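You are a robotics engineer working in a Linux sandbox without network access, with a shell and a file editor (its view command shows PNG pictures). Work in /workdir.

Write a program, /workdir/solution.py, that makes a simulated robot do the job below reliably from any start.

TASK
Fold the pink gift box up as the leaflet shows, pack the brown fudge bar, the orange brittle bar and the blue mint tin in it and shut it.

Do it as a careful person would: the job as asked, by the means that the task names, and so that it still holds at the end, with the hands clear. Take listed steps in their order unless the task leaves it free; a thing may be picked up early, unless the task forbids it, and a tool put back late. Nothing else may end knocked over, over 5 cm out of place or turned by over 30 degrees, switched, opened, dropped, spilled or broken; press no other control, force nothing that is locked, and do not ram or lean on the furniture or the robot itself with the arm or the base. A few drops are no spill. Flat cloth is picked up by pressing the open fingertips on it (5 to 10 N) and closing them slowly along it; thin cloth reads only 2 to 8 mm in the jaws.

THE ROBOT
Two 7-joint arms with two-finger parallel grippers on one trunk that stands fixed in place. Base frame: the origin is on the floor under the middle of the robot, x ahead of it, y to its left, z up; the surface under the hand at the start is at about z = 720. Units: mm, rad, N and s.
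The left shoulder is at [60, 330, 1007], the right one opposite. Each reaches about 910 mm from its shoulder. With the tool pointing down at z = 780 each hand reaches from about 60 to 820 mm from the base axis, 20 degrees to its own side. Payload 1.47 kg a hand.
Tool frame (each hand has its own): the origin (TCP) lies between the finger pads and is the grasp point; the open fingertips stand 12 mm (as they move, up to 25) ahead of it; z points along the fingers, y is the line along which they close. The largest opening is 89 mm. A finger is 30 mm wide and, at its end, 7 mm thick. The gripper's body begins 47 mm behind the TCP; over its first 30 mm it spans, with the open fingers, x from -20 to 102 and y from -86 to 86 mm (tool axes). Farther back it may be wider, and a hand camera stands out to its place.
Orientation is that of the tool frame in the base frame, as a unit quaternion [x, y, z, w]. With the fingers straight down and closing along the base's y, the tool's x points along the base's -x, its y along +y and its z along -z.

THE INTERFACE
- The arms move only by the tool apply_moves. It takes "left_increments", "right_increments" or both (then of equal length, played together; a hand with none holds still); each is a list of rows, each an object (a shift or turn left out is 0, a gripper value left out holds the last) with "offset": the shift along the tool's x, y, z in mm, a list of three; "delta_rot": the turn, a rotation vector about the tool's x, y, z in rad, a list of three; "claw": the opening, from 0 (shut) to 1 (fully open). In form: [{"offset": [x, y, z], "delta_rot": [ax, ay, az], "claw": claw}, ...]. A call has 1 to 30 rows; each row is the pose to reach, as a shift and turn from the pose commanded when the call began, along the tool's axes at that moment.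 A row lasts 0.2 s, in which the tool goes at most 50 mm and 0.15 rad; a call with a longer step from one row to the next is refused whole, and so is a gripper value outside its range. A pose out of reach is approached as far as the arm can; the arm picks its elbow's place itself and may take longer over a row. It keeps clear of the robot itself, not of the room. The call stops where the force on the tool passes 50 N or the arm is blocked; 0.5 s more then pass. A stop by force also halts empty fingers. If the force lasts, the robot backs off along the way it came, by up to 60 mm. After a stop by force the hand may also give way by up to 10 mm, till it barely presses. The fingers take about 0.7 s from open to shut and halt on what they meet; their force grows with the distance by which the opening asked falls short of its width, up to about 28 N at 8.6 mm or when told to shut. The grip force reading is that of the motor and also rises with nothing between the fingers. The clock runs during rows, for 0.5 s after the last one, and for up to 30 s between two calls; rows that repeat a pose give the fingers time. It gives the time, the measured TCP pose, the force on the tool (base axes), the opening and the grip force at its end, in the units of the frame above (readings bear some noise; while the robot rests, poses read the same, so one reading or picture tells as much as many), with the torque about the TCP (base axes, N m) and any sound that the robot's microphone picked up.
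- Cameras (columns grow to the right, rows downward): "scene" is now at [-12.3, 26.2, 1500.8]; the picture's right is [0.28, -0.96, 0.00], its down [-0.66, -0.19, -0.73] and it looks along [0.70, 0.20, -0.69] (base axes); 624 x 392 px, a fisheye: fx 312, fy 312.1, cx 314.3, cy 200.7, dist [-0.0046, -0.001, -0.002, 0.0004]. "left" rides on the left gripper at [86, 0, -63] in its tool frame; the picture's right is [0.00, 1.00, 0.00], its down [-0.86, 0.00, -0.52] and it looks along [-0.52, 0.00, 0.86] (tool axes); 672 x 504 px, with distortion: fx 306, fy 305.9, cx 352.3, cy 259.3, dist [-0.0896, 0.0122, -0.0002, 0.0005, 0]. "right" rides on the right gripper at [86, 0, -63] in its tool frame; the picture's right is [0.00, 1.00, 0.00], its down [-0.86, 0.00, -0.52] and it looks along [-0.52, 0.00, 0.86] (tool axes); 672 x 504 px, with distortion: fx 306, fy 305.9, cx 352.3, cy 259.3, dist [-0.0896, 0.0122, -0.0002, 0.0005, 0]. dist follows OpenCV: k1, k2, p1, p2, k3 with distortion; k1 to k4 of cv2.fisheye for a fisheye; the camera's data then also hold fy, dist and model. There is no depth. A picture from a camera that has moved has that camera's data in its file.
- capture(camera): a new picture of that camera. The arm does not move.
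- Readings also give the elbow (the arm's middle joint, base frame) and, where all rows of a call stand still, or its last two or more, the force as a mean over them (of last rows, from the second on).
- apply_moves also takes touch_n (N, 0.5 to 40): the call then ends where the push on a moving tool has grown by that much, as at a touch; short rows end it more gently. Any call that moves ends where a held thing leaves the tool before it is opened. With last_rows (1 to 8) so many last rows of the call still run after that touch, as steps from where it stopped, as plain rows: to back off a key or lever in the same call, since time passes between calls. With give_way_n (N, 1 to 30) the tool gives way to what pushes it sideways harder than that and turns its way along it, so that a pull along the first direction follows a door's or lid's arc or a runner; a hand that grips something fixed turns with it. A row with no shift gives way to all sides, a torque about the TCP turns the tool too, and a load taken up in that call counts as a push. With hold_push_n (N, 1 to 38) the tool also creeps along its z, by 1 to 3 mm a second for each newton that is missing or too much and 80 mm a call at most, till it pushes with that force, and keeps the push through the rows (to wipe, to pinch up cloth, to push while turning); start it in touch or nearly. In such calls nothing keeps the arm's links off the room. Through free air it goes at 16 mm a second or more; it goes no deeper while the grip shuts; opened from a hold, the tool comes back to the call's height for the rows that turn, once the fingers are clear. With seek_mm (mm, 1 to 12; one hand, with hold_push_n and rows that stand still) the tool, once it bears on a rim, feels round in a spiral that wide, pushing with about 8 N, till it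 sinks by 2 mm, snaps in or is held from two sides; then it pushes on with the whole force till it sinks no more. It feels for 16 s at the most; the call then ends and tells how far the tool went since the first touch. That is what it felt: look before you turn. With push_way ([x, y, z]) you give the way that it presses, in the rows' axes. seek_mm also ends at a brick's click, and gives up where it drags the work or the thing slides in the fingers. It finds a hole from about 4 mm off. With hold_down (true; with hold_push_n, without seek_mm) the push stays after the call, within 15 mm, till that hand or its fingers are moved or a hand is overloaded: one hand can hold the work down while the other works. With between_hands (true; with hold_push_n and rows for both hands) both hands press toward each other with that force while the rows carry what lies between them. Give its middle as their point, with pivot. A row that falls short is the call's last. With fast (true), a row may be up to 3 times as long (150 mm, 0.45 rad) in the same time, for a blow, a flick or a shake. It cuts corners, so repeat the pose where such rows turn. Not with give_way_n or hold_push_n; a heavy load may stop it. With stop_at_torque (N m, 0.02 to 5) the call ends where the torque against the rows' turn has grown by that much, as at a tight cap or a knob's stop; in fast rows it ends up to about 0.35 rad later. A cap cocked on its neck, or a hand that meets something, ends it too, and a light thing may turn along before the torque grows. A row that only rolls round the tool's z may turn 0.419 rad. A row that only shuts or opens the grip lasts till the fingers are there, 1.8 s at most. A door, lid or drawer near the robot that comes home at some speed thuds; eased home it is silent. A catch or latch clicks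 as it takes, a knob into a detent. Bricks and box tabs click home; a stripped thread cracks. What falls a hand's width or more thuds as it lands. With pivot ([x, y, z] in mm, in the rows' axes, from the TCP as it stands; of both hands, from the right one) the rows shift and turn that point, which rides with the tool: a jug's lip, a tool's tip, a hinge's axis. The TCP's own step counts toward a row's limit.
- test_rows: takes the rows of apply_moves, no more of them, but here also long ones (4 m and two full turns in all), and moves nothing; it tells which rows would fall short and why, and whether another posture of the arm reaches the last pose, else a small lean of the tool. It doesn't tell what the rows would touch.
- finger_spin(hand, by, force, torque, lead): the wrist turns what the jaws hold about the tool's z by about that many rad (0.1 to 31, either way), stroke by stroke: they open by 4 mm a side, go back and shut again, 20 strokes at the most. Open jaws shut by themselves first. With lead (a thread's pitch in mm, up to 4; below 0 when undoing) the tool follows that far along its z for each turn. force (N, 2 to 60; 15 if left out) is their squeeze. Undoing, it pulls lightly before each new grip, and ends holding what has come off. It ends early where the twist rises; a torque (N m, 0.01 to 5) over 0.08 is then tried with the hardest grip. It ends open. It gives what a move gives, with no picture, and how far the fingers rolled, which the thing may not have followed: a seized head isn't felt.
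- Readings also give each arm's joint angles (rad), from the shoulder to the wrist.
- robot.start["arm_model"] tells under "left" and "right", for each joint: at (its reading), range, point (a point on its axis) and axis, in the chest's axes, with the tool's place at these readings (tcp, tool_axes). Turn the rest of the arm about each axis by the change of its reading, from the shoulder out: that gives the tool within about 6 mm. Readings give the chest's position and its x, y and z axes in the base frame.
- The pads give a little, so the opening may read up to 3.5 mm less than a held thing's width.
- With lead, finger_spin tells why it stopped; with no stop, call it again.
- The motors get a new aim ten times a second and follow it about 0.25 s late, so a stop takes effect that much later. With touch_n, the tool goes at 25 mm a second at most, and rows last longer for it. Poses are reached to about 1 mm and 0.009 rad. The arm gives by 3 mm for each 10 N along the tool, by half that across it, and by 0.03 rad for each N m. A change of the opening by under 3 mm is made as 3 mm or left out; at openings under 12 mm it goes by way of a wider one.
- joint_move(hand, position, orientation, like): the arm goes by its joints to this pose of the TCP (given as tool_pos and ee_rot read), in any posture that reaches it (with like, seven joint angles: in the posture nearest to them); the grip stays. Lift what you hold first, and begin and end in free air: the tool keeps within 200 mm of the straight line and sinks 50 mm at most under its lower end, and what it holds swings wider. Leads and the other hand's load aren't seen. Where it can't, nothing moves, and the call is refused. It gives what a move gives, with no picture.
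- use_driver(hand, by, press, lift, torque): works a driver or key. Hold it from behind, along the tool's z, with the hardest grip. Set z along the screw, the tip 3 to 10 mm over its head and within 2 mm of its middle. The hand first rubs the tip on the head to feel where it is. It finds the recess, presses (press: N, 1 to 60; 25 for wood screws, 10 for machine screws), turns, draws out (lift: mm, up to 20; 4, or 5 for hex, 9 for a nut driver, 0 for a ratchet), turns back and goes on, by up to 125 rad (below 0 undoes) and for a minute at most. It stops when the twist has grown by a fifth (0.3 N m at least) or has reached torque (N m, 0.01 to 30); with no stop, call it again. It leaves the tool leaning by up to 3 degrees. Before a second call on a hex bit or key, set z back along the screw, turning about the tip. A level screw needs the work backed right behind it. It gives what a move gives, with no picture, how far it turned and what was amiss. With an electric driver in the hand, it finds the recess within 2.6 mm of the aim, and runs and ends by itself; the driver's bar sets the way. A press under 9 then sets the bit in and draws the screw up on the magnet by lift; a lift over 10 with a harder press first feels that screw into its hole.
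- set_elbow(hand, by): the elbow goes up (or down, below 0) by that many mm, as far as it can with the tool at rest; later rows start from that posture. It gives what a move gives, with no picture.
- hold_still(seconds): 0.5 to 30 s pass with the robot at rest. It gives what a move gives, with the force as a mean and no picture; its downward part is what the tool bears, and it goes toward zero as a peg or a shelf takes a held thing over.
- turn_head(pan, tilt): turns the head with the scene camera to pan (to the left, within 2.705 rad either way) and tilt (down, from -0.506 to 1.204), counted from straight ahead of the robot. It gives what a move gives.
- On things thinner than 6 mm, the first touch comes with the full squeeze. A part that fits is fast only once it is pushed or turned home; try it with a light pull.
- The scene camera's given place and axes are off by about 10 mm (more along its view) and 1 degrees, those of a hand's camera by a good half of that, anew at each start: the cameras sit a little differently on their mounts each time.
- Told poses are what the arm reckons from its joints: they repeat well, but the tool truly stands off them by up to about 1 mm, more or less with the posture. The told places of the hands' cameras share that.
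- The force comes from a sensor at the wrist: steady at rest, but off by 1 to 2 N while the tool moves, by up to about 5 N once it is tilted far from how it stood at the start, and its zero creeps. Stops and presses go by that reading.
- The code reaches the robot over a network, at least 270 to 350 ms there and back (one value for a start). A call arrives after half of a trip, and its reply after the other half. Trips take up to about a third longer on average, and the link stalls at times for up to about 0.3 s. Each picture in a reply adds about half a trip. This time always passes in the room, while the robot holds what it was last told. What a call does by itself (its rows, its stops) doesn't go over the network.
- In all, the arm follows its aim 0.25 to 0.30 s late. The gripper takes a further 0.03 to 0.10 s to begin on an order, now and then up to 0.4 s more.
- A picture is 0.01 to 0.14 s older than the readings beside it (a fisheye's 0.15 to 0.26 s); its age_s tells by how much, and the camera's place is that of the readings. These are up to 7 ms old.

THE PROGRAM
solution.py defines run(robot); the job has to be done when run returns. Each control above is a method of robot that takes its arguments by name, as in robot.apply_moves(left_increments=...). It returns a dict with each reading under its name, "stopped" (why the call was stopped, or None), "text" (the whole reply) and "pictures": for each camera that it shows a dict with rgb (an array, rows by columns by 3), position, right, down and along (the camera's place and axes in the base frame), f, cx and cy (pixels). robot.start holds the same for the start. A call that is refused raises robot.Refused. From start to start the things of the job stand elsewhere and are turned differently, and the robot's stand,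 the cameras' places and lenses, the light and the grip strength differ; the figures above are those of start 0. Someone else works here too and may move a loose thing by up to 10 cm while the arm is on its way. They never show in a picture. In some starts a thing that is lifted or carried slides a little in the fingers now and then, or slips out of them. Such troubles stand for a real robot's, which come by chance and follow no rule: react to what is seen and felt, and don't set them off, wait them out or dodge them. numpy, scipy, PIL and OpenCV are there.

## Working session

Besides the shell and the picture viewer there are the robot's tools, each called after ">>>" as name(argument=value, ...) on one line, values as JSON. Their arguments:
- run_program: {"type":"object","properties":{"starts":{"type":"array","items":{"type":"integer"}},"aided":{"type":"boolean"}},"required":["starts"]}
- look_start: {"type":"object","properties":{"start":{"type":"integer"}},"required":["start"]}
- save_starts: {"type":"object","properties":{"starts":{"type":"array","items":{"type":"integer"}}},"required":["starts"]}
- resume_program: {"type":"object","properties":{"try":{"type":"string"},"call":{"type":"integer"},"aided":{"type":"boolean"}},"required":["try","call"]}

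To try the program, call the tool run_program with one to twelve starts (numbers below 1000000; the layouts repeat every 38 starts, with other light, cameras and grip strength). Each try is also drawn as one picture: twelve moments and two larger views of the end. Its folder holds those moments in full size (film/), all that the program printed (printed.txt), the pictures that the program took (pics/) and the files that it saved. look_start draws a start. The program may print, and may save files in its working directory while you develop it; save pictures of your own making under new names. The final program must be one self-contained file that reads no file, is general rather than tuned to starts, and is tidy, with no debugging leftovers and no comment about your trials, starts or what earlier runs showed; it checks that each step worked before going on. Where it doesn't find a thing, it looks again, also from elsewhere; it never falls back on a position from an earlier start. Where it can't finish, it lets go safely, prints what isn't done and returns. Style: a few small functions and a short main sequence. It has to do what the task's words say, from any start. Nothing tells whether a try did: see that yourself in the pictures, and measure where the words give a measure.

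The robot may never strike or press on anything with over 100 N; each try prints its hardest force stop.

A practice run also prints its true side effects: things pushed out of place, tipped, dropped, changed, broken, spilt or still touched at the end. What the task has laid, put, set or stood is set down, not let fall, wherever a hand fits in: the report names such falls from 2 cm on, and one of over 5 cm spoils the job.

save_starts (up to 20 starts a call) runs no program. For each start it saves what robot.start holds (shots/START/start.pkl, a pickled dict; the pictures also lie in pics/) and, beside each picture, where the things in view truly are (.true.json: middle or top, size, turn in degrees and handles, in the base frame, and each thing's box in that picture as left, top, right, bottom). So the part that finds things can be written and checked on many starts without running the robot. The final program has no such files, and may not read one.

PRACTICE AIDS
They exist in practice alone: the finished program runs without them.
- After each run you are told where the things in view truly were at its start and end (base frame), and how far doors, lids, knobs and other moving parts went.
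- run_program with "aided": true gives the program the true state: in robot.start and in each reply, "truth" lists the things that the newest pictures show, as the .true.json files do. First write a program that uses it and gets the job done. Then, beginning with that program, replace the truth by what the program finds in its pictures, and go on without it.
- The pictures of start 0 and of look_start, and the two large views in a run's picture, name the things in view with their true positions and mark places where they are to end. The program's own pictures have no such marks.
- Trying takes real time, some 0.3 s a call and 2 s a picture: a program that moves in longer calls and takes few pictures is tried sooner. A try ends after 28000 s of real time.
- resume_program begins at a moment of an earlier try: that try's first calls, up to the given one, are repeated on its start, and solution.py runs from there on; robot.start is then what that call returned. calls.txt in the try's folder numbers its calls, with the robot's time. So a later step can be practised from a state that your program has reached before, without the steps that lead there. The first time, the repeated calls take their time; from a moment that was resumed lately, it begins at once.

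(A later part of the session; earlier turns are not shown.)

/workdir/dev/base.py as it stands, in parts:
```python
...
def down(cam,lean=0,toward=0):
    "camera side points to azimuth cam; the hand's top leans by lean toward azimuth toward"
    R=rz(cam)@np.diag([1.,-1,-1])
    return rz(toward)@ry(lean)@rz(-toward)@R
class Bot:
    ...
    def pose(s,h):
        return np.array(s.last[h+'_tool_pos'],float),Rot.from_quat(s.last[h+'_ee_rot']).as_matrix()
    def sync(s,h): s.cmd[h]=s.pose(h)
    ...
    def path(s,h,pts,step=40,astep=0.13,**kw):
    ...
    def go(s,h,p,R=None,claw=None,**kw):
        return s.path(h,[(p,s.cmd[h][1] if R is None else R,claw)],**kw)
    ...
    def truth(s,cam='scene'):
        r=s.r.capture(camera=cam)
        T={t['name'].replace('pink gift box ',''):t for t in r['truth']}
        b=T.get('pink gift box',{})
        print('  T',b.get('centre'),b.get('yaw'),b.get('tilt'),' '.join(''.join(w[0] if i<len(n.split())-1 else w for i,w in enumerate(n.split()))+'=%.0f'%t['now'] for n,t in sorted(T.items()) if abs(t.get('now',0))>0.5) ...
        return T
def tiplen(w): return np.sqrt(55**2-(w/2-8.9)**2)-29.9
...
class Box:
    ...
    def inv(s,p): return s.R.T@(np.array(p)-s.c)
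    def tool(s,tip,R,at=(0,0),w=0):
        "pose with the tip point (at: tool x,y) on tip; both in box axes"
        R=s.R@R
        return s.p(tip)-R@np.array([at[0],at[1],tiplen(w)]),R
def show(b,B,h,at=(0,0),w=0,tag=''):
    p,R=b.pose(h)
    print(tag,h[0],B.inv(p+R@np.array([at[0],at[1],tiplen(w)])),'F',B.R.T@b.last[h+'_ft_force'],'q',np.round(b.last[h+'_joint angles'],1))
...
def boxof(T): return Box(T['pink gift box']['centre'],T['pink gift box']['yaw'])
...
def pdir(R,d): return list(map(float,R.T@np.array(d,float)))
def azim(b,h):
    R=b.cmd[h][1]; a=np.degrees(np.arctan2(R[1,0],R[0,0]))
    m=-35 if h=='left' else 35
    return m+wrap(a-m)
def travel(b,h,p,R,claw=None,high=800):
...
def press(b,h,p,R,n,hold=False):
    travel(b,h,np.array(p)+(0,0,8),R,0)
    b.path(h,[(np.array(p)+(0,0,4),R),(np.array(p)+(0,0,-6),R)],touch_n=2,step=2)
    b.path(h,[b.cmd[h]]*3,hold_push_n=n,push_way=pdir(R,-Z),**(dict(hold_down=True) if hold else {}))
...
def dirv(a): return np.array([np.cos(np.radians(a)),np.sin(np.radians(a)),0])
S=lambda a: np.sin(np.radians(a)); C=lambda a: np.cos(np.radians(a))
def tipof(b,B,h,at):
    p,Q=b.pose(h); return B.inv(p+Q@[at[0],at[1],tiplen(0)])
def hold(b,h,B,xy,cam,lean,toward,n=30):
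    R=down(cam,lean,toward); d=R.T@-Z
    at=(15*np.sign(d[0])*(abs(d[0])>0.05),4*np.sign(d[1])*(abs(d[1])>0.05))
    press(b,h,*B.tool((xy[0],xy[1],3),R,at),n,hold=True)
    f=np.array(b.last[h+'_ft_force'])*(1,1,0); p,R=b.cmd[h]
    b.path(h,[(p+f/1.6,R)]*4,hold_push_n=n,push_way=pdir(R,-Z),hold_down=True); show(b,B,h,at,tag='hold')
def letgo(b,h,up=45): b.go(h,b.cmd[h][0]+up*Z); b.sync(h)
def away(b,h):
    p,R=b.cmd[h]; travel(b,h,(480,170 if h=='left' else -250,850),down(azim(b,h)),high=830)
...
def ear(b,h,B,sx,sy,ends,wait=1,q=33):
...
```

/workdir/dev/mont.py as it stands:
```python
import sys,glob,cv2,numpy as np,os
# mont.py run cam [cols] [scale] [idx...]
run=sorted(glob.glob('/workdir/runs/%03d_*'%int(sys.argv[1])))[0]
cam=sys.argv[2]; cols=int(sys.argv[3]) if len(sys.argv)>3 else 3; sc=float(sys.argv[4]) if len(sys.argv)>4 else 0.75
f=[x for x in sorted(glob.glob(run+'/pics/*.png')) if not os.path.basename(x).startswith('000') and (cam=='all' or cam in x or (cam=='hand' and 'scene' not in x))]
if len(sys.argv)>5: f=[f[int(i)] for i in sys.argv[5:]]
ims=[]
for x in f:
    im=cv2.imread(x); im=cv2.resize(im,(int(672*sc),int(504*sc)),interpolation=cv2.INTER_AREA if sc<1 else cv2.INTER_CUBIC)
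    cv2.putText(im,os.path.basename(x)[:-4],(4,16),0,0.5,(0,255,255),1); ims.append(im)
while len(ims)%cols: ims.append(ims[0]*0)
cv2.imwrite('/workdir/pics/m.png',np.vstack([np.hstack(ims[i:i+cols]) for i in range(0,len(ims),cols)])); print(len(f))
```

>>> resume_program(try="runs/015_start1", call=27, aided=true)

```text
start 1: the program ran to its end; ended at 296 s after 113 calls; force stops 0; side effects: none; picture: runs/022_start1/film.png
truly, at the start (base frame, mm): pink gift box middle [567.0, -147.0, 721.0], turned -163.0 degrees; brown fudge bar middle [399.0, -33.0, 728.0], turned 148.0 degrees; pink gift box inside top [568.0, -149.0, 723.0], turned -163.0 degrees; orange brittle bar middle [360.0, -276.0, 728.0], turned -175.0 degrees; blue mint tin middle [816.0, -320.0, 728.0], turned -125.0 degrees; pink gift box right back ear middle [493.0, -249.0, 721.0], turned to 0.0 degrees (shut 90.0, open 0.0); pink gift box right lid wing middle [524.0, -317.0, 721.0], turned to 0.0 degrees (shut 90.0, open 0.0); pink gift box right side middle [470.0, -177.0, 721.0], turned to -0.0 degrees (shut 90.0, open 0.0); pink gift box lid middle [610.0, -288.0, 721.0], turned to 0.0 degrees (shut 90.0, open 0.0); pink gift box back wall middle [589.0, -220.0, 721.0], turned to 0.0 degrees (shut 90.0, open 0.0); pink gift box right front ear middle [448.0, -103.0, 721.0], turned to -0.0 degrees (shut 90.0, open 0.0); pink gift box lid flap middle [629.0, -352.0, 721.0], turned to 0.0 degrees (shut 90.0, open 0.0); pink gift box inner wall middle [532.0, -31.0, 721.0], turned to 0.0 degrees (shut 90.0, open 0.0); pink gift box wall top middle [538.0, -52.0, 721.0], turned to -0.0 degrees (shut 90.0, open 0.0); pink gift box front wall middle [545.0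, -74.0, 721.0], turned to -0.0 degrees (shut 90.0, open 0.0); pink gift box left front ear middle [641.0, -44.0, 721.0], turned to -0.0 degrees (shut 90.0, open 0.0)
truly, at the end (base frame, mm): pink gift box middle [537.0, -32.0, 722.0], turned 180.0 degrees; brown fudge bar middle [720.0, 130.0, 728.0], turned -180.0 degrees; pink gift box inside top [537.0, -33.0, 723.0], turned 180.0 degrees; orange brittle bar middle [360.0, -276.0, 728.0], turned -175.0 degrees; blue mint tin middle [816.0, -320.0, 728.0], turned -125.0 degrees; pink gift box lid flap middle [535.0, -245.0, 722.0], turned to 0.0 degrees (shut 90.0, open 0.0); pink gift box right lid wing middle [445.0, -181.0, 722.0], turned to 0.1 degrees (shut 90.0, open 0.0); pink gift box lid middle [536.0, -179.0, 722.0], turned to 0.0 degrees (shut 90.0, open 0.0); pink gift box inner wall middle [538.0, 90.0, 722.0], turned to -0.0 degrees (shut 90.0, open 0.0); pink gift box wall top middle [537.0, 68.0, 722.0], turned to 0.2 degrees (shut 90.0, open 0.0); pink gift box right front ear middle [436.0, 46.0, 722.0], turned to 0.1 degrees (shut 90.0, open 0.0); pink gift box front wall middle [537.0, 45.0, 722.0], turned to 0.0 degrees (shut 90.0, open 0.0); pink gift box right back ear middle [435.0, -106.0, 722.0], turned to 0.1 degrees (shut 90.0, open 0.0); pink gift box back wall middle [536.0, -108.0, 722.0], turned to -0.0 degrees (shut 90.0, open 0.0); pink gift box left lid wing middle [627.0, -182.0, 722.0], turned to 0.1 degrees (shut 90.0, open 0.0); pink gift box left front ear middle [601.0, 17.0, 747.0], turned to 100.5 degrees (shut 90.0, open 0.0)
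truly, parts that move: pink gift box right back ear turns from 90 (shut) to 0 (open) degrees: 0 at the start, 0 to 0.1 on the way, 0.1 at the end; pink gift box right lid wing turns from 90 (shut) to 0 (open) degrees: 0 at the start, 0 to 0.1 on the way, 0.1 at the end; pink gift box right side turns from 90 (shut) to 0 (open) degrees: -0 at the start, -0 to 0.9 on the way, 0.9 at the end; pink gift box lid turns from 90 (shut) to 0 (open) degrees: 0 at the start, 0 to 0 on the way, 0 at the end; pink gift box back wall turns from 90 (shut) to 0 (open) degrees: 0 at the start, 0 to 0 on the way, -0 at the end; pink gift box right front ear turns from 90 (shut) to 0 (open) degrees: -0 at the start, -0 to 0.1 on the way, 0.1 at the end; pink gift box lid flap turns from 90 (shut) to 0 (open) degrees: 0 at the start, 0 to 0 on the way, 0 at the end; pink gift box inner wall turns from 90 (shut) to 0 (open) degrees: 0 at the start, 0 to 0 on the way, -0 at the end
21.0] 180.0 0 lbear=-9 lfear=-9 lside=139
  T [539.0, -35.0, 721.0] 180.0 0 lbear=-1 lfear=-1 lside=78
 r [-59.7  15.2  19.7] F [-3.2  2.8 11.8] q [ 0.5  0.7 -0.   1.6  0.   0.8  0.5]
  T [539.0, -35.0, 721.0] 180.0 0 lbear=-22 lfear=-22 lside=144
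  T [539.0, -35.0, 721.0] 180.0 0 lbear=-8 lfear=-8 lside=83
  T [536.0, -33.0, 722.0] 180.0 0 lbear=-8 lfear=-8 lside=83
hold l [-37.   -9.3   2.5] F [ 2.4  0.4 29.8] q [ 0.2  0.7  0.4  1.8  0.4  0.4 -1.4]
table 0.1 edge at -2.8 r [118.2  14.9   0.1] F [10.4  1.5  6.3] q [ 0.6  0.4  0.1  2.3 -0.1  0.5 -2.4]
 r [108.3  15.1  17.3] F [ 0.1  0.3 -0.3] q [ 0.6  0.3  0.1  2.3 -0.1  0.5 -2.4]
  T [538.0, -34.0, 721.0] -180.0 0 lbear=-8 lside=83
  T [538.0, -34.0, 721.0] -180.0 0 lbear=-8 lside=83
 r [99.9 14.6 26.4] F [ 0.3  0.  -0.3] q [ 0.5  0.3  0.1  2.3 -0.1  0.5 -2.4]
  T [539.0, -34.0, 721.0] -180.0 0 lbear=-8 lside=83 rside=1
 r [50.9 14.5 10.7] F [ 0.2  0.3 -0.2] q [ 0.5  0.4  0.1  2.1 -0.1  0.6 -2.5]
  T [539.0, -34.0, 721.0] -180.0 0 lbear=-8 lfear=-8 lside=83 rside=1
  T [539.0, -34.0, 721.0] -180.0 0 lbear=-8 lside=83 rside=1
  T [534.0, -31.0, 722.0] -179.0 0 lbear=-8 lside=83 rside=1
hold l [ -1.  -84.9   2.7] F [-0.3  2.5 14.2] q [ 0.1  0.6  0.4  2.1  0.3  0.4 -1.4]
 r [46.5 47.3  5.7] F [ 0.1 -0.2 -0.5] q [ 0.5  0.4 -0.   2.1  0.   0.6  0.5]
  T [535.0, -31.0, 722.0] -179.0 0 lbear=-8 lside=83 rside=1
  T [535.0, -31.0, 722.0] -179.0 0 lbear=-8 lside=83 rside=1
 r [56.8 25.6  6.2] F [-0.2  0.1 -0.5] q [ 0.6  0.5 -0.   2.1  0.   0.6  0.5]
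  T [535.0, -31.0, 722.0] -179.0 0 lbear=-8 lside=83 rside=1
  T [535.0, -31.0, 722.0] -179.0 0 lbear=-8 lside=83 rside=1
 r [-61.6  22.4   5.8] F [ 0.3  0.1 -0.3] q [ 0.5  0.7 -0.   1.6  0.   0.8  0.4]
  T [535.0, -31.0, 722.0] -179.0 0 lbear=172 lfear=-8 lside=80 rside=1
  T [535.0, -31.0, 722.0] -179.0 0 lbear=100 lfear=-8 lside=80 rside=1
  T [534.0, -31.0, 722.0] -179.0 0 lfear=-8
hold r [ -0.6 110.2   2.4] F [ 0.4 -1.2 15.2] q [ 0.   0.5  0.3  2.2  0.5  0.5 -1.7]
 l [ 62.2 -21.8   6.2] F [-0.3  0.4  0.2] q [ 0.5  0.5  0.1  2.  -0.1  0.6  0.8]
  T [535.0, -30.0, 722.0] -179.0 0 lbear=100 rside=1
  T [535.0, -30.0, 722.0] -179.0 0 lbear=100 rside=1
 l [-65.9 -18.6   6.3] F [ 3.  -1.4  1.7] q [ 0.5  0.8  0.1  1.4 -0.1  0.9  0.6]
  T [538.0, -31.0, 721.0] 180.0 0 lbear=100 lfear=172 lside=74
  T [538.0, -31.0, 722.0] 180.0 0 lbear=100 lfear=100 lside=74
  T [538.0, -31.0, 722.0] 180.0 0 lbear=100 lfear=100 lside=74 rside=1
  T [537.0, -32.0, 722.0] 180.0 0 lfear=100
```

```bash
cd /workdir && head -24 runs/022_start1/printed.txt | cut -c1-130; python dev/mont.py 22 hand 3 0.6 5 7 9 10 11 12
```

```text
  T [537.0, -34.0, 722.0] -180.0 0 
hold l [33.4 -9.2  2.6] F [ 2.3  0.4 29.7] q [ 0.2  0.6  0.4  2.1  0.5  0.3 -1.5]
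table -0.0 edge at 0.6 r [-121.6   15.9    3.2] F [-10.6  -1.2  -0.1] q [ 0.5  1.  -0.   1.2  0.   0.9  0.4]
 r [-116.1   16.3   21.3] F [-8.3  0.1  0.3] q [ 0.5  0.9 -0.   1.3  0.   1.   0.4]
  T [538.0, -35.0, 721.0] 180.0 0 lside=33
  T [538.0, -35.0, 721.0] 180.0 0 lside=12
 r [-105.1   15.8   26. ] F [-3.2  0.3 -1.4] q [ 0.5  0.9 -0.   1.3  0.   0.9  0.4]
  T [538.0, -35.0, 721.0] 180.0 0 lside=57
 r [-85.8  15.6  32.4] F [-2.9  0.4  1. ] q [ 0.5  0.8 -0.   1.4  0.   0.9  0.4]
  T [538.0, -35.0, 721.0] 180.0 0 lside=88
  T [538.0, -35.0, 721.0] 180.0 0 lside=48
 r [-72.3  14.7  38.8] F [ 1.   3.2 14.7] q [ 0.5  0.8 -0.   1.5  0.   0.9  0.4]
  T [538.0, -35.0, 721.0] 180.0 0 lside=106
  T [538.0, -35.0, 721.0] 180.0 0 lside=48
 r [-63.5  14.6  35.7] F [ 6.5  4.2 18.4] q [ 0.5  0.7 -0.   1.5  0.   0.9  0.4]
  T [538.0, -35.0, 721.0] 180.0 0 lside=119
  T [539.0, -35.0, 721.0] 180.0 0 lside=52
 r [-61.6  15.3  22.1] F [-5.8  0.4  4.5] q [ 0.5  0.7 -0.   1.6  0.   0.8  0.5]
  T [539.0, -35.0, 721.0] 180.0 0 lbear=-9 lfear=-9 lside=139
  T [539.0, -35.0, 721.0] 180.0 0 lbear=-1 lfear=-1 lside=78
 r [-59.7  15.2  19.7] F [-3.2  2.8 11.8] q [ 0.5  0.7 -0.   1.6  0.   0.8  0.5]
  T [539.0, -35.0, 721.0] 180.0 0 lbear=-22 lfear=-22 lside=144
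  T [539.0, -35.0, 721.0] 180.0 0 lbear=-8 lfear=-8 lside=83
  T [536.0, -33.0, 722.0] 180.0 0 lbear=-8 lfear=-8 lside=83
6
```

View /workdir/pics/m.png

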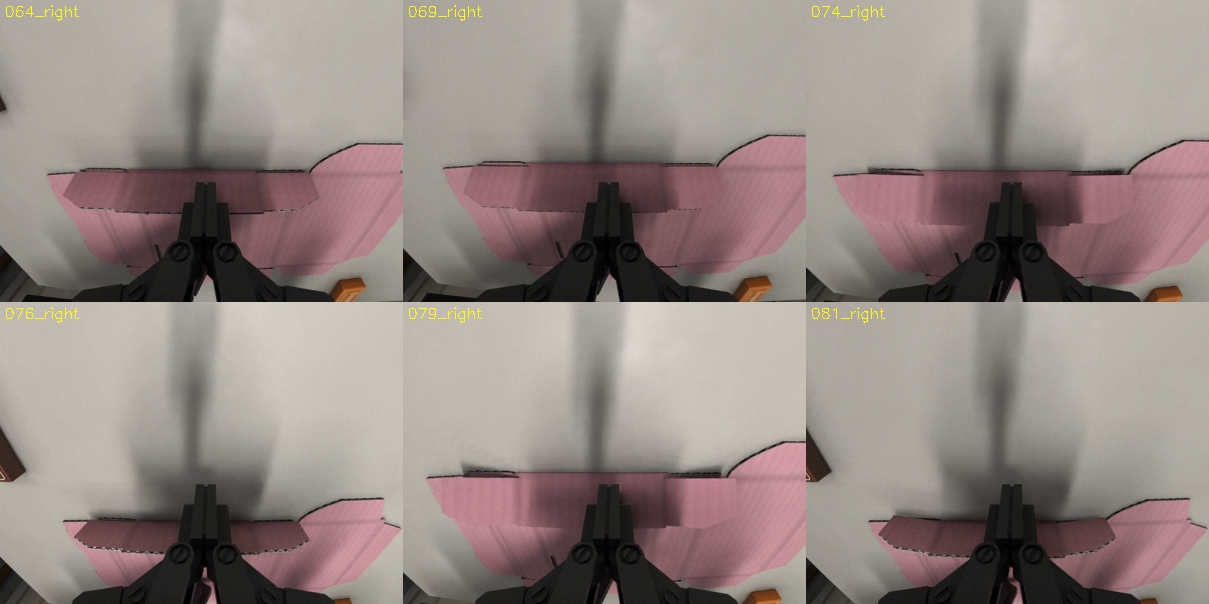

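```bash
cd /workdir
cat > dev/t1.py <<'EOF'
def probe(b,h,B,hinge,out,r,name,n=12,push=False,da=4):
    u=dirv(out); R=down(out); at=(-15,0); o=np.r_[hinge,0.]
    T=lambda rho,z: B.tool(o+u*rho+z*Z,R,at)
    def rep(tag):
        t={x['name']:x for x in b.r.capture(camera=h)['truth']}; a=t.get('pink gift box '+name,{}).get('now',0)
        q=tipof(b,B,h,at)-o; f=B.R.T@b.last[h+'_ft_force']
        print('%s rho %.1f z %.1f F %.1f %.1f a %.1f over %.1f hold'%(tag,q@u,q[2],f@u,f[2],a,1.5+r*S(a)-1.5*C(a)-q[2]),B.R.T@b.last['left_ft_force'])
    travel(b,h,*T(r+7,8),0)
    b.path(h,[T(r+7,4),T(r+7,-5)],touch_n=2,step=2); z=tipof(b,B,h,at)[2]
    b.path(h,[T(r+7,z-0.5)]*9,hold_push_n=n,push_way=[-1,0,0]); rep('in')
    for a in np.arange(da,29,da):
        p,Q=b.cmd[h]; d=B.R@(u*r*(C(a)-C(a-da))+Z*r*(S(a)-S(a-da)))
        b.path(h,[(p+d,Q)],**(dict(hold_push_n=n,push_way=[-1,0,0]) if push else {})); rep(a)
    b.go(h,b.cmd[h][0]+B.R@u*20); b.sync(h); rep('off')
def run(robot):
    b=Bot(robot)
    B=boxof(b.truth())
    hold(b,'left',B,(-35,-10),90,25,270)
    probe(b,'right',B,(81.5,15),0,39.5,'right side',11)
    away(b,'right'); letgo(b,'left')
    B=boxof(b.truth())
    hold(b,'left',B,(-40,135),90,25,270)
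    probe(b,'right',B,(77,157),0,32,'right lid wing',14,True,5)
    away(b,'right'); letgo(b,'left')
    B=boxof(b.truth())
    hold(b,'left',B,(0,115),90,25,270)
    probe(b,'right',B,(0,198.6),90,30.4,'lid flap',16,True,5)
    away(b,'right'); letgo(b,'left')
EOF
cat dev/base.py dev/t1.py > solution.py
```

```text
(no output)
```

>>> resume_program(try="runs/015_start1", call=27, aided=true)

```text
start 1: the program ran to its end; ended at 167 s after 74 calls; force stops 0; side effects: none; picture: runs/023_start1/film.png
truly, at the start (base frame, mm): pink gift box middle [567.0, -147.0, 721.0], turned -163.0 degrees; brown fudge bar middle [399.0, -33.0, 728.0], turned 148.0 degrees; pink gift box inside top [568.0, -149.0, 723.0], turned -163.0 degrees; orange brittle bar middle [360.0, -276.0, 728.0], turned -175.0 degrees; blue mint tin middle [816.0, -320.0, 728.0], turned -125.0 degrees; pink gift box right back ear middle [493.0, -249.0, 721.0], turned to 0.0 degrees (shut 90.0, open 0.0); pink gift box right lid wing middle [524.0, -317.0, 721.0], turned to 0.0 degrees (shut 90.0, open 0.0); pink gift box right side middle [470.0, -177.0, 721.0], turned to -0.0 degrees (shut 90.0, open 0.0); pink gift box lid middle [610.0, -288.0, 721.0], turned to 0.0 degrees (shut 90.0, open 0.0); pink gift box back wall middle [589.0, -220.0, 721.0], turned to 0.0 degrees (shut 90.0, open 0.0); pink gift box right front ear middle [448.0, -103.0, 721.0], turned to -0.0 degrees (shut 90.0, open 0.0); pink gift box lid flap middle [629.0, -352.0, 721.0], turned to 0.0 degrees (shut 90.0, open 0.0); pink gift box inner wall middle [532.0, -31.0, 721.0], turned to 0.0 degrees (shut 90.0, open 0.0); pink gift box wall top middle [538.0, -52.0, 721.0], turned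 to -0.0 degrees (shut 90.0, open 0.0); pink gift box front wall middle [545.0, -74.0, 721.0], turned to -0.0 degrees (shut 90.0, open 0.0); pink gift box left front ear middle [641.0, -44.0, 721.0], turned to -0.0 degrees (shut 90.0, open 0.0)
truly, at the end (base frame, mm): pink gift box middle [534.0, -30.0, 722.0], turned -179.0 degrees; brown fudge bar middle [720.0, 130.0, 728.0], turned -180.0 degrees; pink gift box inside top [534.0, -32.0, 723.0], turned -179.0 degrees; orange brittle bar middle [360.0, -276.0, 728.0], turned -175.0 degrees; blue mint tin middle [816.0, -320.0, 728.0], turned -125.0 degrees; pink gift box lid middle [536.0, -177.0, 722.0], turned to 0.0 degrees (shut 90.0, open 0.0); pink gift box back wall middle [535.0, -106.0, 722.0], turned to -0.0 degrees (shut 90.0, open 0.0); pink gift box right lid wing middle [445.0, -181.0, 722.0], turned to 0.1 degrees (shut 90.0, open 0.0); pink gift box lid flap middle [537.0, -244.0, 723.0], turned to 5.3 degrees (shut 90.0, open 0.0); pink gift box left lid wing middle [627.0, -178.0, 722.0], turned to 0.2 degrees (shut 90.0, open 0.0); pink gift box right back ear middle [434.0, -107.0, 722.0], turned to 0.1 degrees (shut 90.0, open 0.0); pink gift box left back ear middle [635.0, -104.0, 722.0], turned to 0.1 degrees (shut 90.0, open 0.0); pink gift box right side middle [432.0, -32.0, 722.0], turned to 0.0 degrees (shut 90.0, open 0.0); pink gift box left side middle [635.0, -29.0, 722.0], turned to 0.2 degrees (shut 90.0, open 0.0); pink gift box front wall middle [532.0, 46.0, 722.0], turned to 0.0 degrees (shut 90.0, open 0.0); pink gift box wall top middle [532.0, 69.0, 722.0], turned to 0.0 degrees (shut 90.0, open 0.0)
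truly, parts that move: pink gift box right back ear turns from 90 (shut) to 0 (open) degrees: 0 at the start, 0 to 0.1 on the way, 0.1 at the end; pink gift box right lid wing turns from 90 (shut) to 0 (open) degrees: 0 at the start, 0 to 14.9 on the way, 0.1 at the end; pink gift box right side turns from 90 (shut) to 0 (open) degrees: -0 at the start, -0 to 13.8 on the way, 0 at the end; pink gift box lid turns from 90 (shut) to 0 (open) degrees: 0 at the start, 0 to 0.1 on the way, 0 at the end; pink gift box back wall turns from 90 (shut) to 0 (open) degrees: 0 at the start, -0.1 to 0 on the way, -0 at the end; pink gift box right front ear turns from 90 (shut) to 0 (open) degrees: -0 at the start, -0 to 0.1 on the way, 0.1 at the end; pink gift box lid flap turns from 90 (shut) to 0 (open) degrees: 0 at the start, 0 to 20.6 on the way, 5.3 at the end; pink gift box inner wall turns from 90 (shut) to 0 (open) degrees: 0 at the start, 0 to 0 on the way, 0 at the end
  T [537.0, -34.0, 722.0] -180.0 0 
hold l [-37.2  -9.6   2.6] F [ 2.5 -1.3 30. ] q [ 0.2  0.8  0.4  1.8  0.3  0.4 -1.4]
in rho 36.7 z 0.0 F 10.3 6.6 a 0.0 over -0.0 hold [ 1.8 -0.8 29.3]
4 rho 36.7 z 0.2 F 8.4 0.5 a 0.1 over -0.1 hold [ 1.8 -0.9 29.9]
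8 rho 36.7 z 1.1 F 8.6 -0.7 a 1.9 over 0.2 hold [ 2.4 -1.2 29.8]
12 rho 36.1 z 4.4 F 8.6 -1.1 a 6.6 over 0.1 hold [ 2.2 -1.  30. ]
16 rho 35.7 z 6.7 F 8.6 -2.0 a 10.3 over 0.3 hold [ 2.1 -1.1 29.9]
20 rho 35.3 z 9.1 F 8.2 -2.1 a 13.8 over 0.3 hold [ 1.8 -0.7 29.8]
24 rho 26.7 z 15.7 F -0.1 -0.1 a 0.0 over -15.7 hold [ 1.8 -1.  29.6]
28 rho 26.2 z 17.9 F 0.0 -0.1 a 0.0 over -17.9 hold [ 1.9 -0.9 29.6]
off rho 45.5 z 17.7 F 0.0 0.2 a 0.0 over -17.7 hold [ 2.2 -1.1 29.9]
  T [535.0, -33.0, 722.0] -179.0 0 
hold l [-43.4 136.6   2.6] F [ 2.7 -0.8 28.3] q [ 0.5  1.   0.3  1.4  0.2  0.5 -1.1]
in rho 29.0 z -0.1 F 14.4 9.8 a -0.0 over 0.1 hold [ 2.9 -0.9 28.9]
5 rho 29.0 z -0.1 F 11.3 2.2 a 0.1 over 0.1 hold [ 3.2 -1.2 29.4]
10 rho 27.9 z 1.0 F 10.1 -0.7 a 2.4 over 0.3 hold [ 2.3 -0.6 29.1]
15 rho 27.0 z 3.5 F 10.2 -1.4 a 7.0 over 0.4 hold [ 1.7 -0.2 28.8]
20 rho 25.8 z 5.3 F 11.9 -1.5 a 10.3 over 0.4 hold [ 0.7  0.5 28.1]
25 rho 24.8 z 7.9 F 12.2 -2.0 a 14.9 over 0.4 hold [-0.1  0.6 28.3]
off rho 34.8 z 12.4 F 0.0 -0.5 a 0.0 over -12.4 hold [ 0.9 -0.5 30. ]
  T [535.0, -32.0, 722.0] -179.0 0 
hold l [ -2.4 116.4   2.7] F [ 3.3 -2.5 29.1] q [ 0.4  0.9  0.4  1.6  0.2  0.4 -1.1]
in rho 32.1 z 0.1 F 15.6 2.8 a 0.0 over -0.1 hold [ 3.9 -3.4 30.7]
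5 rho 32.1 z 0.5 F 16.7 -0.3 a 0.9 over -0.1 hold [ 4.1 -3.5 30.7]
10 rho 31.9 z 2.8 F 16.7 -0.6 a 5.4 over 0.0 hold [ 4.3 -3.6 31. ]
15 rho 31.6 z 4.8 F 16.3 -1.1 a 9.4 over 0.2 hold [ 4.  -3.8 31. ]
20 rho 30.9 z 7.6 F 16.4 -1.2 a 14.7 over 0.1 hold [ 4.2 -3.6 31. ]
25 rho 30.1 z 10.9 F 15.8 -0.1 a 20.6 over -0.1 hold [ 4.3 -3.7 31.2]
off rho 36.9 z 11.7 F -0.0 -0.5 a 5.3 over -8.9 hold [ 3.6 -3.  30.3]
```

```bash
cd /workdir
python - <<'EOF'
s=open('dev/base.py').read()
s=s[:s.index('def hold(')]+'''def hold(b,h,B,xy,cam,lean,toward,n=33,bias=(0,0)):
    R=down(cam,lean,toward); d=R.T@-Z
    at=(15*np.sign(d[0])*(abs(d[0])>0.05),4*np.sign(d[1])*(abs(d[1])>0.05))
    press(b,h,*B.tool((xy[0],xy[1],3),R,at),n,hold=True)
    f=np.array(b.last[h+'_ft_force'])*(1,1,0)+B.R@np.r_[bias,0]; p,R=b.cmd[h]
    b.path(h,[(p+f/1.25,R)]*4,hold_push_n=n,push_way=pdir(R,-Z),hold_down=True); show(b,B,h,at,tag='hold')
def letgo(b,h,up=45): b.go(h,b.cmd[h][0]+up*Z); b.sync(h)
def away(b,h):
    p,R=b.cmd[h]; travel(b,h,(480,170 if h=='left' else -250,850),down(azim(b,h)),high=830)
def raise_(b,h,B,hinge,out,r,n=15,first=38,dbg=0):
    u=dirv(out); R=down(out); at=(-15,0); o=np.r_[hinge,0.]
    T=lambda rho,z: B.tool(o+u*rho+z*Z,R,at)
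    travel(b,h,*T(r+9,8),0)
    b.path(h,[T(r+9,4),T(r+9,-5)],touch_n=2,step=2); z=tipof(b,B,h,at)[2]
    o=o+Z*(z-0.5)
    b.path(h,[T(r+9,0)]*10,hold_push_n=n,push_way=[-1,0,0])
    q=tipof(b,B,h,at)-o; d=q@u-r; print('table',round(z,1),'edge at',round(d,1),end=''); show(b,B,h,at)
    o=o+u*d
    b.cmd[h]=T(r,q[2]-0.55*max(0,b.last[h+'_ft_force'][2])-0.5)
    a0=np.degrees(np.arcsin(max(0,q[2])/r))
    b.path(h,[T(r*C(a),r*S(a)) for a in np.linspace(a0,first,12)],hold_push_n=n,push_way=[-1,0,0])
    if dbg: show(b,B,h,at); b.truth(h)
    q=tipof(b,B,h,at)-o
    b.path(h,[T(r+14,q[2]-6),T(r+14,3)],step=8); b.sync(h)
    if dbg: b.truth(h)
    e=4
    b.path(h,[T(r+1,1)]+[T(r*C(a)-e,1+r*(S(a)-S(14))) for a in np.arange(14,55,5)])
    if dbg: show(b,B,h,at); b.truth(h)
    return T,o,u
def fold(b,h,B,hinge,out,r,end,dbg=0,**kw):
    T,o,u=raise_(b,h,B,hinge,out,r,dbg=dbg,**kw); at=(-15,0)
    q=0.75*r
    arc=lambda a: np.array([q*C(a)+1.5*S(a),2+q*S(a)-1.5*C(a)])
    b.path(h,[T(6,0.65*r)]+[T(*arc(a)) for a in np.linspace(90,end,7)],step=5); aim=arc(end)
    for i in range(3):
        t=tipof(b,B,h,at)-o; t=np.array([t@u,t[2]]); a=np.degrees(np.arctan2(t[1]-2,t[0])+np.arcsin(1.5/q)); print(' at',round(a),end=''); show(b,B,h,at)
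        if a>end-3 or np.linalg.norm(b.last[h+'_ft_force'])>22: break
        aim=aim+arc(end)-t
        b.path(h,[T(*aim)]*2,step=3)
    if dbg: b.truth(h)
    b.path(h,[T(*arc(a)) for a in np.linspace(end,90,5)]+[T(14,q),T(14,60)],step=8); b.sync(h); b.truth(h)
def ear(b,h,B,sx,sy,end,q=33):
    R=down(180); o=np.array([81.5*sx,53.2*sy,6])
    def P(f,z=0):
        d=np.array([-sx*S(f),sy*C(f),0]); n=np.array([-sx*C(f),-sy*S(f),0])
        return B.tool(o+q*d-n*(1.5+15*abs(n[0])+4*abs(n[1]))+z*Z,R)
    travel(b,h,*P(-75,45),0)
    b.path(h,[P(f) for f in np.linspace(-75,end,17)]); show(b,B,h); b.truth(h)
    b.path(h,[P(f) for f in np.linspace(end,60,6)]+[P(60,50)]); b.sync(h); b.truth(h)
'''
open('dev/base.py','w').write(s)
EOF
cat > dev/t1.py <<'EOF'
def run(robot):
    b=Bot(robot)
    B=boxof(b.truth())
    hold(b,'left',B,(35,-10),90,25,270,bias=(-5,0))
    fold(b,'right',B,(-81.5,15),180,39.5,156,dbg=1)
    away(b,'right'); letgo(b,'left')
    B=boxof(b.truth())
    hold(b,'left',B,(-35,-10),90,25,270,bias=(5,0))
    travel(b,'right',B.p(136,200,110),B.R@down(0))
    fold(b,'right',B,(81.5,15),0,39.5,156,dbg=1)
    away(b,'right'); letgo(b,'left')
    B=boxof(b.truth())
    hold(b,'left',B,(0,-85),90,20,270,15)
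    ear(b,'right',B,1,1,150)
    ear(b,'right',B,-1,1,150)
    away(b,'right'); letgo(b,'left'); away(b,'left')
    B=boxof(b.truth())
    hold(b,'right',B,(0,110),270,20,90,15)
    ear(b,'left',B,1,-1,150)
    ear(b,'left',B,-1,-1,150)
    b.go('left',B.p(0,-60,160)); b.truth('left')
    away(b,'left'); letgo(b,'right'); away(b,'right'); b.truth()
EOF
cat dev/base.py dev/t1.py > solution.py
```

```text
(no output)
```

>>> resume_program(try="runs/015_start1", call=27, aided=true)

```text
start 1: the program ran to its end; ended at 230 s after 83 calls; force stops 0; side effects: none; picture: runs/024_start1/film.png
truly, at the start (base frame, mm): pink gift box middle [567.0, -147.0, 721.0], turned -163.0 degrees; brown fudge bar middle [399.0, -33.0, 728.0], turned 148.0 degrees; pink gift box inside top [568.0, -149.0, 723.0], turned -163.0 degrees; orange brittle bar middle [360.0, -276.0, 728.0], turned -175.0 degrees; blue mint tin middle [816.0, -320.0, 728.0], turned -125.0 degrees; pink gift box right back ear middle [493.0, -249.0, 721.0], turned to 0.0 degrees (shut 90.0, open 0.0); pink gift box right lid wing middle [524.0, -317.0, 721.0], turned to 0.0 degrees (shut 90.0, open 0.0); pink gift box right side middle [470.0, -177.0, 721.0], turned to -0.0 degrees (shut 90.0, open 0.0); pink gift box lid middle [610.0, -288.0, 721.0], turned to 0.0 degrees (shut 90.0, open 0.0); pink gift box back wall middle [589.0, -220.0, 721.0], turned to 0.0 degrees (shut 90.0, open 0.0); pink gift box right front ear middle [448.0, -103.0, 721.0], turned to -0.0 degrees (shut 90.0, open 0.0); pink gift box lid flap middle [629.0, -352.0, 721.0], turned to 0.0 degrees (shut 90.0, open 0.0); pink gift box inner wall middle [532.0, -31.0, 721.0], turned to 0.0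 degrees (shut 90.0, open 0.0); pink gift box wall top middle [538.0, -52.0, 721.0], turned to -0.0 degrees (shut 90.0, open 0.0); pink gift box front wall middle [545.0, -74.0, 721.0], turned to -0.0 degrees (shut 90.0, open 0.0); pink gift box left front ear middle [641.0, -44.0, 721.0], turned to -0.0 degrees (shut 90.0, open 0.0)
truly, at the end (base frame, mm): pink gift box middle [526.0, -29.0, 722.0], turned 180.0 degrees; brown fudge bar middle [720.0, 130.0, 728.0], turned -180.0 degrees; pink gift box inside top [526.0, -31.0, 723.0], turned 180.0 degrees; orange brittle bar middle [360.0, -276.0, 728.0], turned -175.0 degrees; blue mint tin middle [816.0, -320.0, 728.0], turned -125.0 degrees; pink gift box lid flap middle [526.0, -243.0, 722.0], turned to 0.0 degrees (shut 90.0, open 0.0); pink gift box right lid wing middle [435.0, -179.0, 722.0], turned to 0.1 degrees (shut 90.0, open 0.0); pink gift box lid middle [526.0, -176.0, 722.0], turned to 0.0 degrees (shut 90.0, open 0.0); pink gift box inner wall middle [526.0, 93.0, 722.0], turned to 0.0 degrees (shut 90.0, open 0.0); pink gift box wall top middle [526.0, 70.0, 722.0], turned to 0.2 degrees (shut 90.0, open 0.0); pink gift box right front ear middle [465.0, 28.0, 744.0], turned to 80.0 degrees (shut 90.0, open 0.0); pink gift box front wall middle [526.0, 47.0, 722.0], turned to 0.0 degrees (shut 90.0, open 0.0); pink gift box right back ear middle [464.0, -86.0, 744.0], turned to 80.6 degrees (shut 90.0, open 0.0); pink gift box back wall middle [526.0, -105.0, 722.0], turned to -0.0 degrees (shut 90.0, open 0.0); pink gift box left lid wing middle [617.0, -179.0, 722.0], turned to 0.1 degrees (shut 90.0, open 0.0); pink gift box left front ear middle [586.0, 29.0, 743.0], turned to 79.7 degrees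 (shut 90.0, open 0.0)
truly, parts that move: pink gift box right back ear turns from 90 (shut) to 0 (open) degrees: 0 at the start, -70.6 to 151.6 on the way, 80.6 at the end; pink gift box right lid wing turns from 90 (shut) to 0 (open) degrees: 0 at the start, 0 to 0.1 on the way, 0.1 at the end; pink gift box right side turns from 90 (shut) to 0 (open) degrees: -0 at the start, -0 to 158.6 on the way, 81.9 at the end; pink gift box lid turns from 90 (shut) to 0 (open) degrees: 0 at the start, 0 to 0 on the way, 0 at the end; pink gift box back wall turns from 90 (shut) to 0 (open) degrees: 0 at the start, -0.1 to 0 on the way, -0 at the end; pink gift box right front ear turns from 90 (shut) to 0 (open) degrees: -0 at the start, -70.6 to 150.3 on the way, 80 at the end; pink gift box lid flap turns from 90 (shut) to 0 (open) degrees: 0 at the start, 0 to 0 on the way, 0 at the end; pink gift box inner wall turns from 90 (shut) to 0 (open) degrees: 0 at the start, 0 to 0 on the way, 0 at the end
 1.6  0.   0.8  0.5]
  T [537.0, -35.0, 721.0] 179.0 0 lbear=-68 lfear=-69 lside=159
  T [537.0, -35.0, 721.0] 179.0 0 lbear=-35 lfear=-35 lside=88
  T [535.0, -31.0, 722.0] 179.0 0 lfear=-35 lside=88
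hold l [-38.2  -8.4   2.6] F [-4.9  2.2 31.2] q [ 0.2  0.7  0.4  1.8  0.4  0.4 -1.4]
table 0.1 edge at -3.7 r [117.3  15.5   0.2] F [15.   2.7  9.1] q [ 0.6  0.4  0.1  2.3 -0.   0.5 -2.4]
 r [105.8  15.5  28.5] F [11.3  2.6  6. ] q [ 0.6  0.3  0.1  2.3 -0.   0.6 -2.4]
  T [538.0, -33.0, 721.0] 179.0 0 lbear=-35 lside=88 rside=47
  T [538.0, -33.0, 721.0] 179.0 0 lbear=-35 lside=88 rside=20
 r [100.5  15.4  20.2] F [ 3.4 -0.7 -1.5] q [ 0.6  0.3  0.1  2.3 -0.1  0.5 -2.4]
  T [538.0, -33.0, 721.0] 179.0 0 lbear=-35 lside=88 rside=58
 at 144 r [57.  15.5 18.4] F [13.   5.2 12.9] q [ 0.5  0.4  0.1  2.1 -0.1  0.6 -2.5]
 at 156 r [53.2 15.  14. ] F [14.7  4.3 12.3] q [ 0.5  0.4  0.1  2.1 -0.1  0.6 -2.5]
  T [538.0, -33.0, 721.0] 179.0 0 lbear=-35 lside=88 rbear=-71 rfear=-71 rside=159
  T [538.0, -33.0, 721.0] 179.0 0 lbear=-35 lfear=-35 lside=88 rbear=-34 rfear=-34 rside=84
  T [529.0, -29.0, 722.0] -180.0 0 lbear=-35 lfear=-35 lside=88 rfear=-34 rside=84
hold l [ -0.1 -85.1   3. ] F [-1.1  1.5 15.6] q [ 0.1  0.6  0.4  2.1  0.3  0.4 -1.5]
 r [50.5 32.4  6.3] F [-0.3  0.1 -0.1] q [ 0.6  0.4  0.   2.1 -0.   0.5  0.6]
  T [529.0, -29.0, 722.0] 180.0 0 lbear=-35 lside=88 rbear=151 rfear=-34 rside=82
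  T [529.0, -29.0, 722.0] 180.0 0 lbear=-35 lside=88 rbear=81 rfear=-34 rside=81
 r [-49.7  32.2   6.7] F [ 0.   0.6 -0.2] q [ 0.5  0.7 -0.   1.7  0.   0.7  0.5]
  T [529.0, -29.0, 722.0] 180.0 0 lbear=150 lfear=-35 lside=86 rbear=81 rfear=-34 rside=81
  T [529.0, -29.0, 722.0] 180.0 0 lbear=79 lfear=-35 lside=84 rbear=81 rfear=-34 rside=81
  T [528.0, -28.0, 722.0] -180.0 0 lbear=79 lfear=-35 rfear=-34
hold r [ -0.2 110.3   2.4] F [-2.7 -1.5 14. ] q [ 0.1  0.5  0.3  2.2  0.5  0.4 -1.7]
 l [ 50.  -32.1   6.7] F [-0.5 -0.2  0.4] q [ 0.5  0.5  0.2  2.  -0.1  0.6  0.8]
  T [528.0, -28.0, 722.0] -180.0 0 lbear=79 rbear=81 rfear=150 rside=83
  T [528.0, -28.0, 721.0] -180.0 0 lbear=79 rbear=81 rfear=80 rside=82
 l [-49.9 -32.3   5.9] F [ 0.4 -0.2  0.3] q [ 0.5  0.8  0.1  1.6 -0.1  0.8  0.6]
  T [528.0, -28.0, 722.0] -180.0 0 lbear=79 lfear=150 lside=86 rbear=81
  T [528.0, -28.0, 722.0] -180.0 0 lbear=79 lfear=80 lside=84 rbear=81
  T [528.0, -28.0, 721.0] -180.0 0 lbear=79 lfear=80 lside=84 rbear=81 rfear=80 rside=82
  T [526.0, -29.0, 722.0] 180.0 0 lfear=80 rbear=81 rfear=80
```

```bash
cd /workdir && head -16 runs/024_start1/printed.txt | sed 's/ q \[.*//' | cut -c1-130; tail -1 runs/024_start1/calls.txt
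```

```text
  T [537.0, -34.0, 722.0] -180.0 0 
hold l [33.9 -8.9  2.4] F [ 4.5  1.6 33.1]
table -0.0 edge at -0.7 r [-120.3   17.6    4. ] F [-13.6  -0.7   0. ]
 r [-111.1   17.9   26.3] F [-11.    0.6   4.4]
  T [537.0, -35.0, 721.0] 179.0 0 lside=42
  T [537.0, -35.0, 721.0] 179.0 0 lside=19
 r [-103.1   15.2   20.7] F [-5.3 -0.7  1.6]
  T [537.0, -35.0, 721.0] 179.0 0 lside=58
 at 139 r [-62.4  16.3  19.2] F [-7.5  0.9  9.1]
 at 146 r [-59.4  16.4  17.5] F [-15.2  -0.1   8.6]
 at 153 r [-54.5  16.5  16.4] F [-14.4   0.9  10.5]
  T [537.0, -35.0, 721.0] 179.0 0 lbear=-68 lfear=-69 lside=159
  T [537.0, -35.0, 721.0] 179.0 0 lbear=-35 lfear=-35 lside=88
  T [535.0, -31.0, 722.0] 179.0 0 lfear=-35 lside=88
hold l [-38.2  -8.4   2.6] F [-4.9  2.2 31.2]
table 0.1 edge at -3.7 r [117.3  15.5   0.2] F [15.   2.7  9.1]
110 229.9 s capture
```

```bash
cd /workdir
cat >> dev/base.py <<'EOF'
def front1(b,B,dbg=1):
    h='left'
    T,o,u=raise_(b,h,B,(10,-99),270,40.5,n=13,first=52,dbg=dbg)
    b.path(h,[T(0,30),T(-25,30),T(-40.5,28),T(-40.5,28)],step=5); show(b,B,h,(-15,0)); b.truth(h)
    b.path(h,[T(0,28),T(25,28),T(25,90)],step=10); b.sync(h); b.truth(h)
def front2(b,B,w=31,x=-30,dbg=1):
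    h='left'; R=down(180)
    A=lambda y,z,w=w: B.tool((x,y-w/2,z),R,w=w)+(w/89,)
    def rep(t):
        p,Q=b.pose(h); ww=b.last[h+'_width']; print(t,'A',B.inv(p+Q@[0,0,tiplen(ww)])+(0,ww/2,0),'w',ww,b.last[h+'_finger_force'],'F',B.R.T@b.last[h+'_ft_force']); b.truth(h)
    travel(b,h,*A(-135,52),high=830)
    for pts in ([(-100,54),(-75,60)],[(-55,60),(-42,54)],[(-32,45)],[(-31,30)],[(-31,10)]):
        b.path(h,[A(*p) for p in pts],step=5); rep(pts[-1])
    for w1 in (22,15,10):
        b.path(h,[A(-58.5+w1,8,w1)]*4,step=5); rep(w1)
    b.path(h,[A(-42,8,22)]*3+[A(-42,70,22)],step=15); b.sync(h); rep('off')
EOF
cat > dev/t1.py <<'EOF'
def run(robot):
    b=Bot(robot)
    B=boxof(b.truth())
    hold(b,'right',B,(45,25),0,15,60,bias=(0,-5))
    front1(b,B)
    front2(b,B)
    b.go('left',B.p(0,-60,160)); b.truth('left')
    away(b,'left'); letgo(b,'right'); away(b,'right'); b.truth()
EOF
cat dev/base.py dev/t1.py > solution.py
```

```text
(no output)
```

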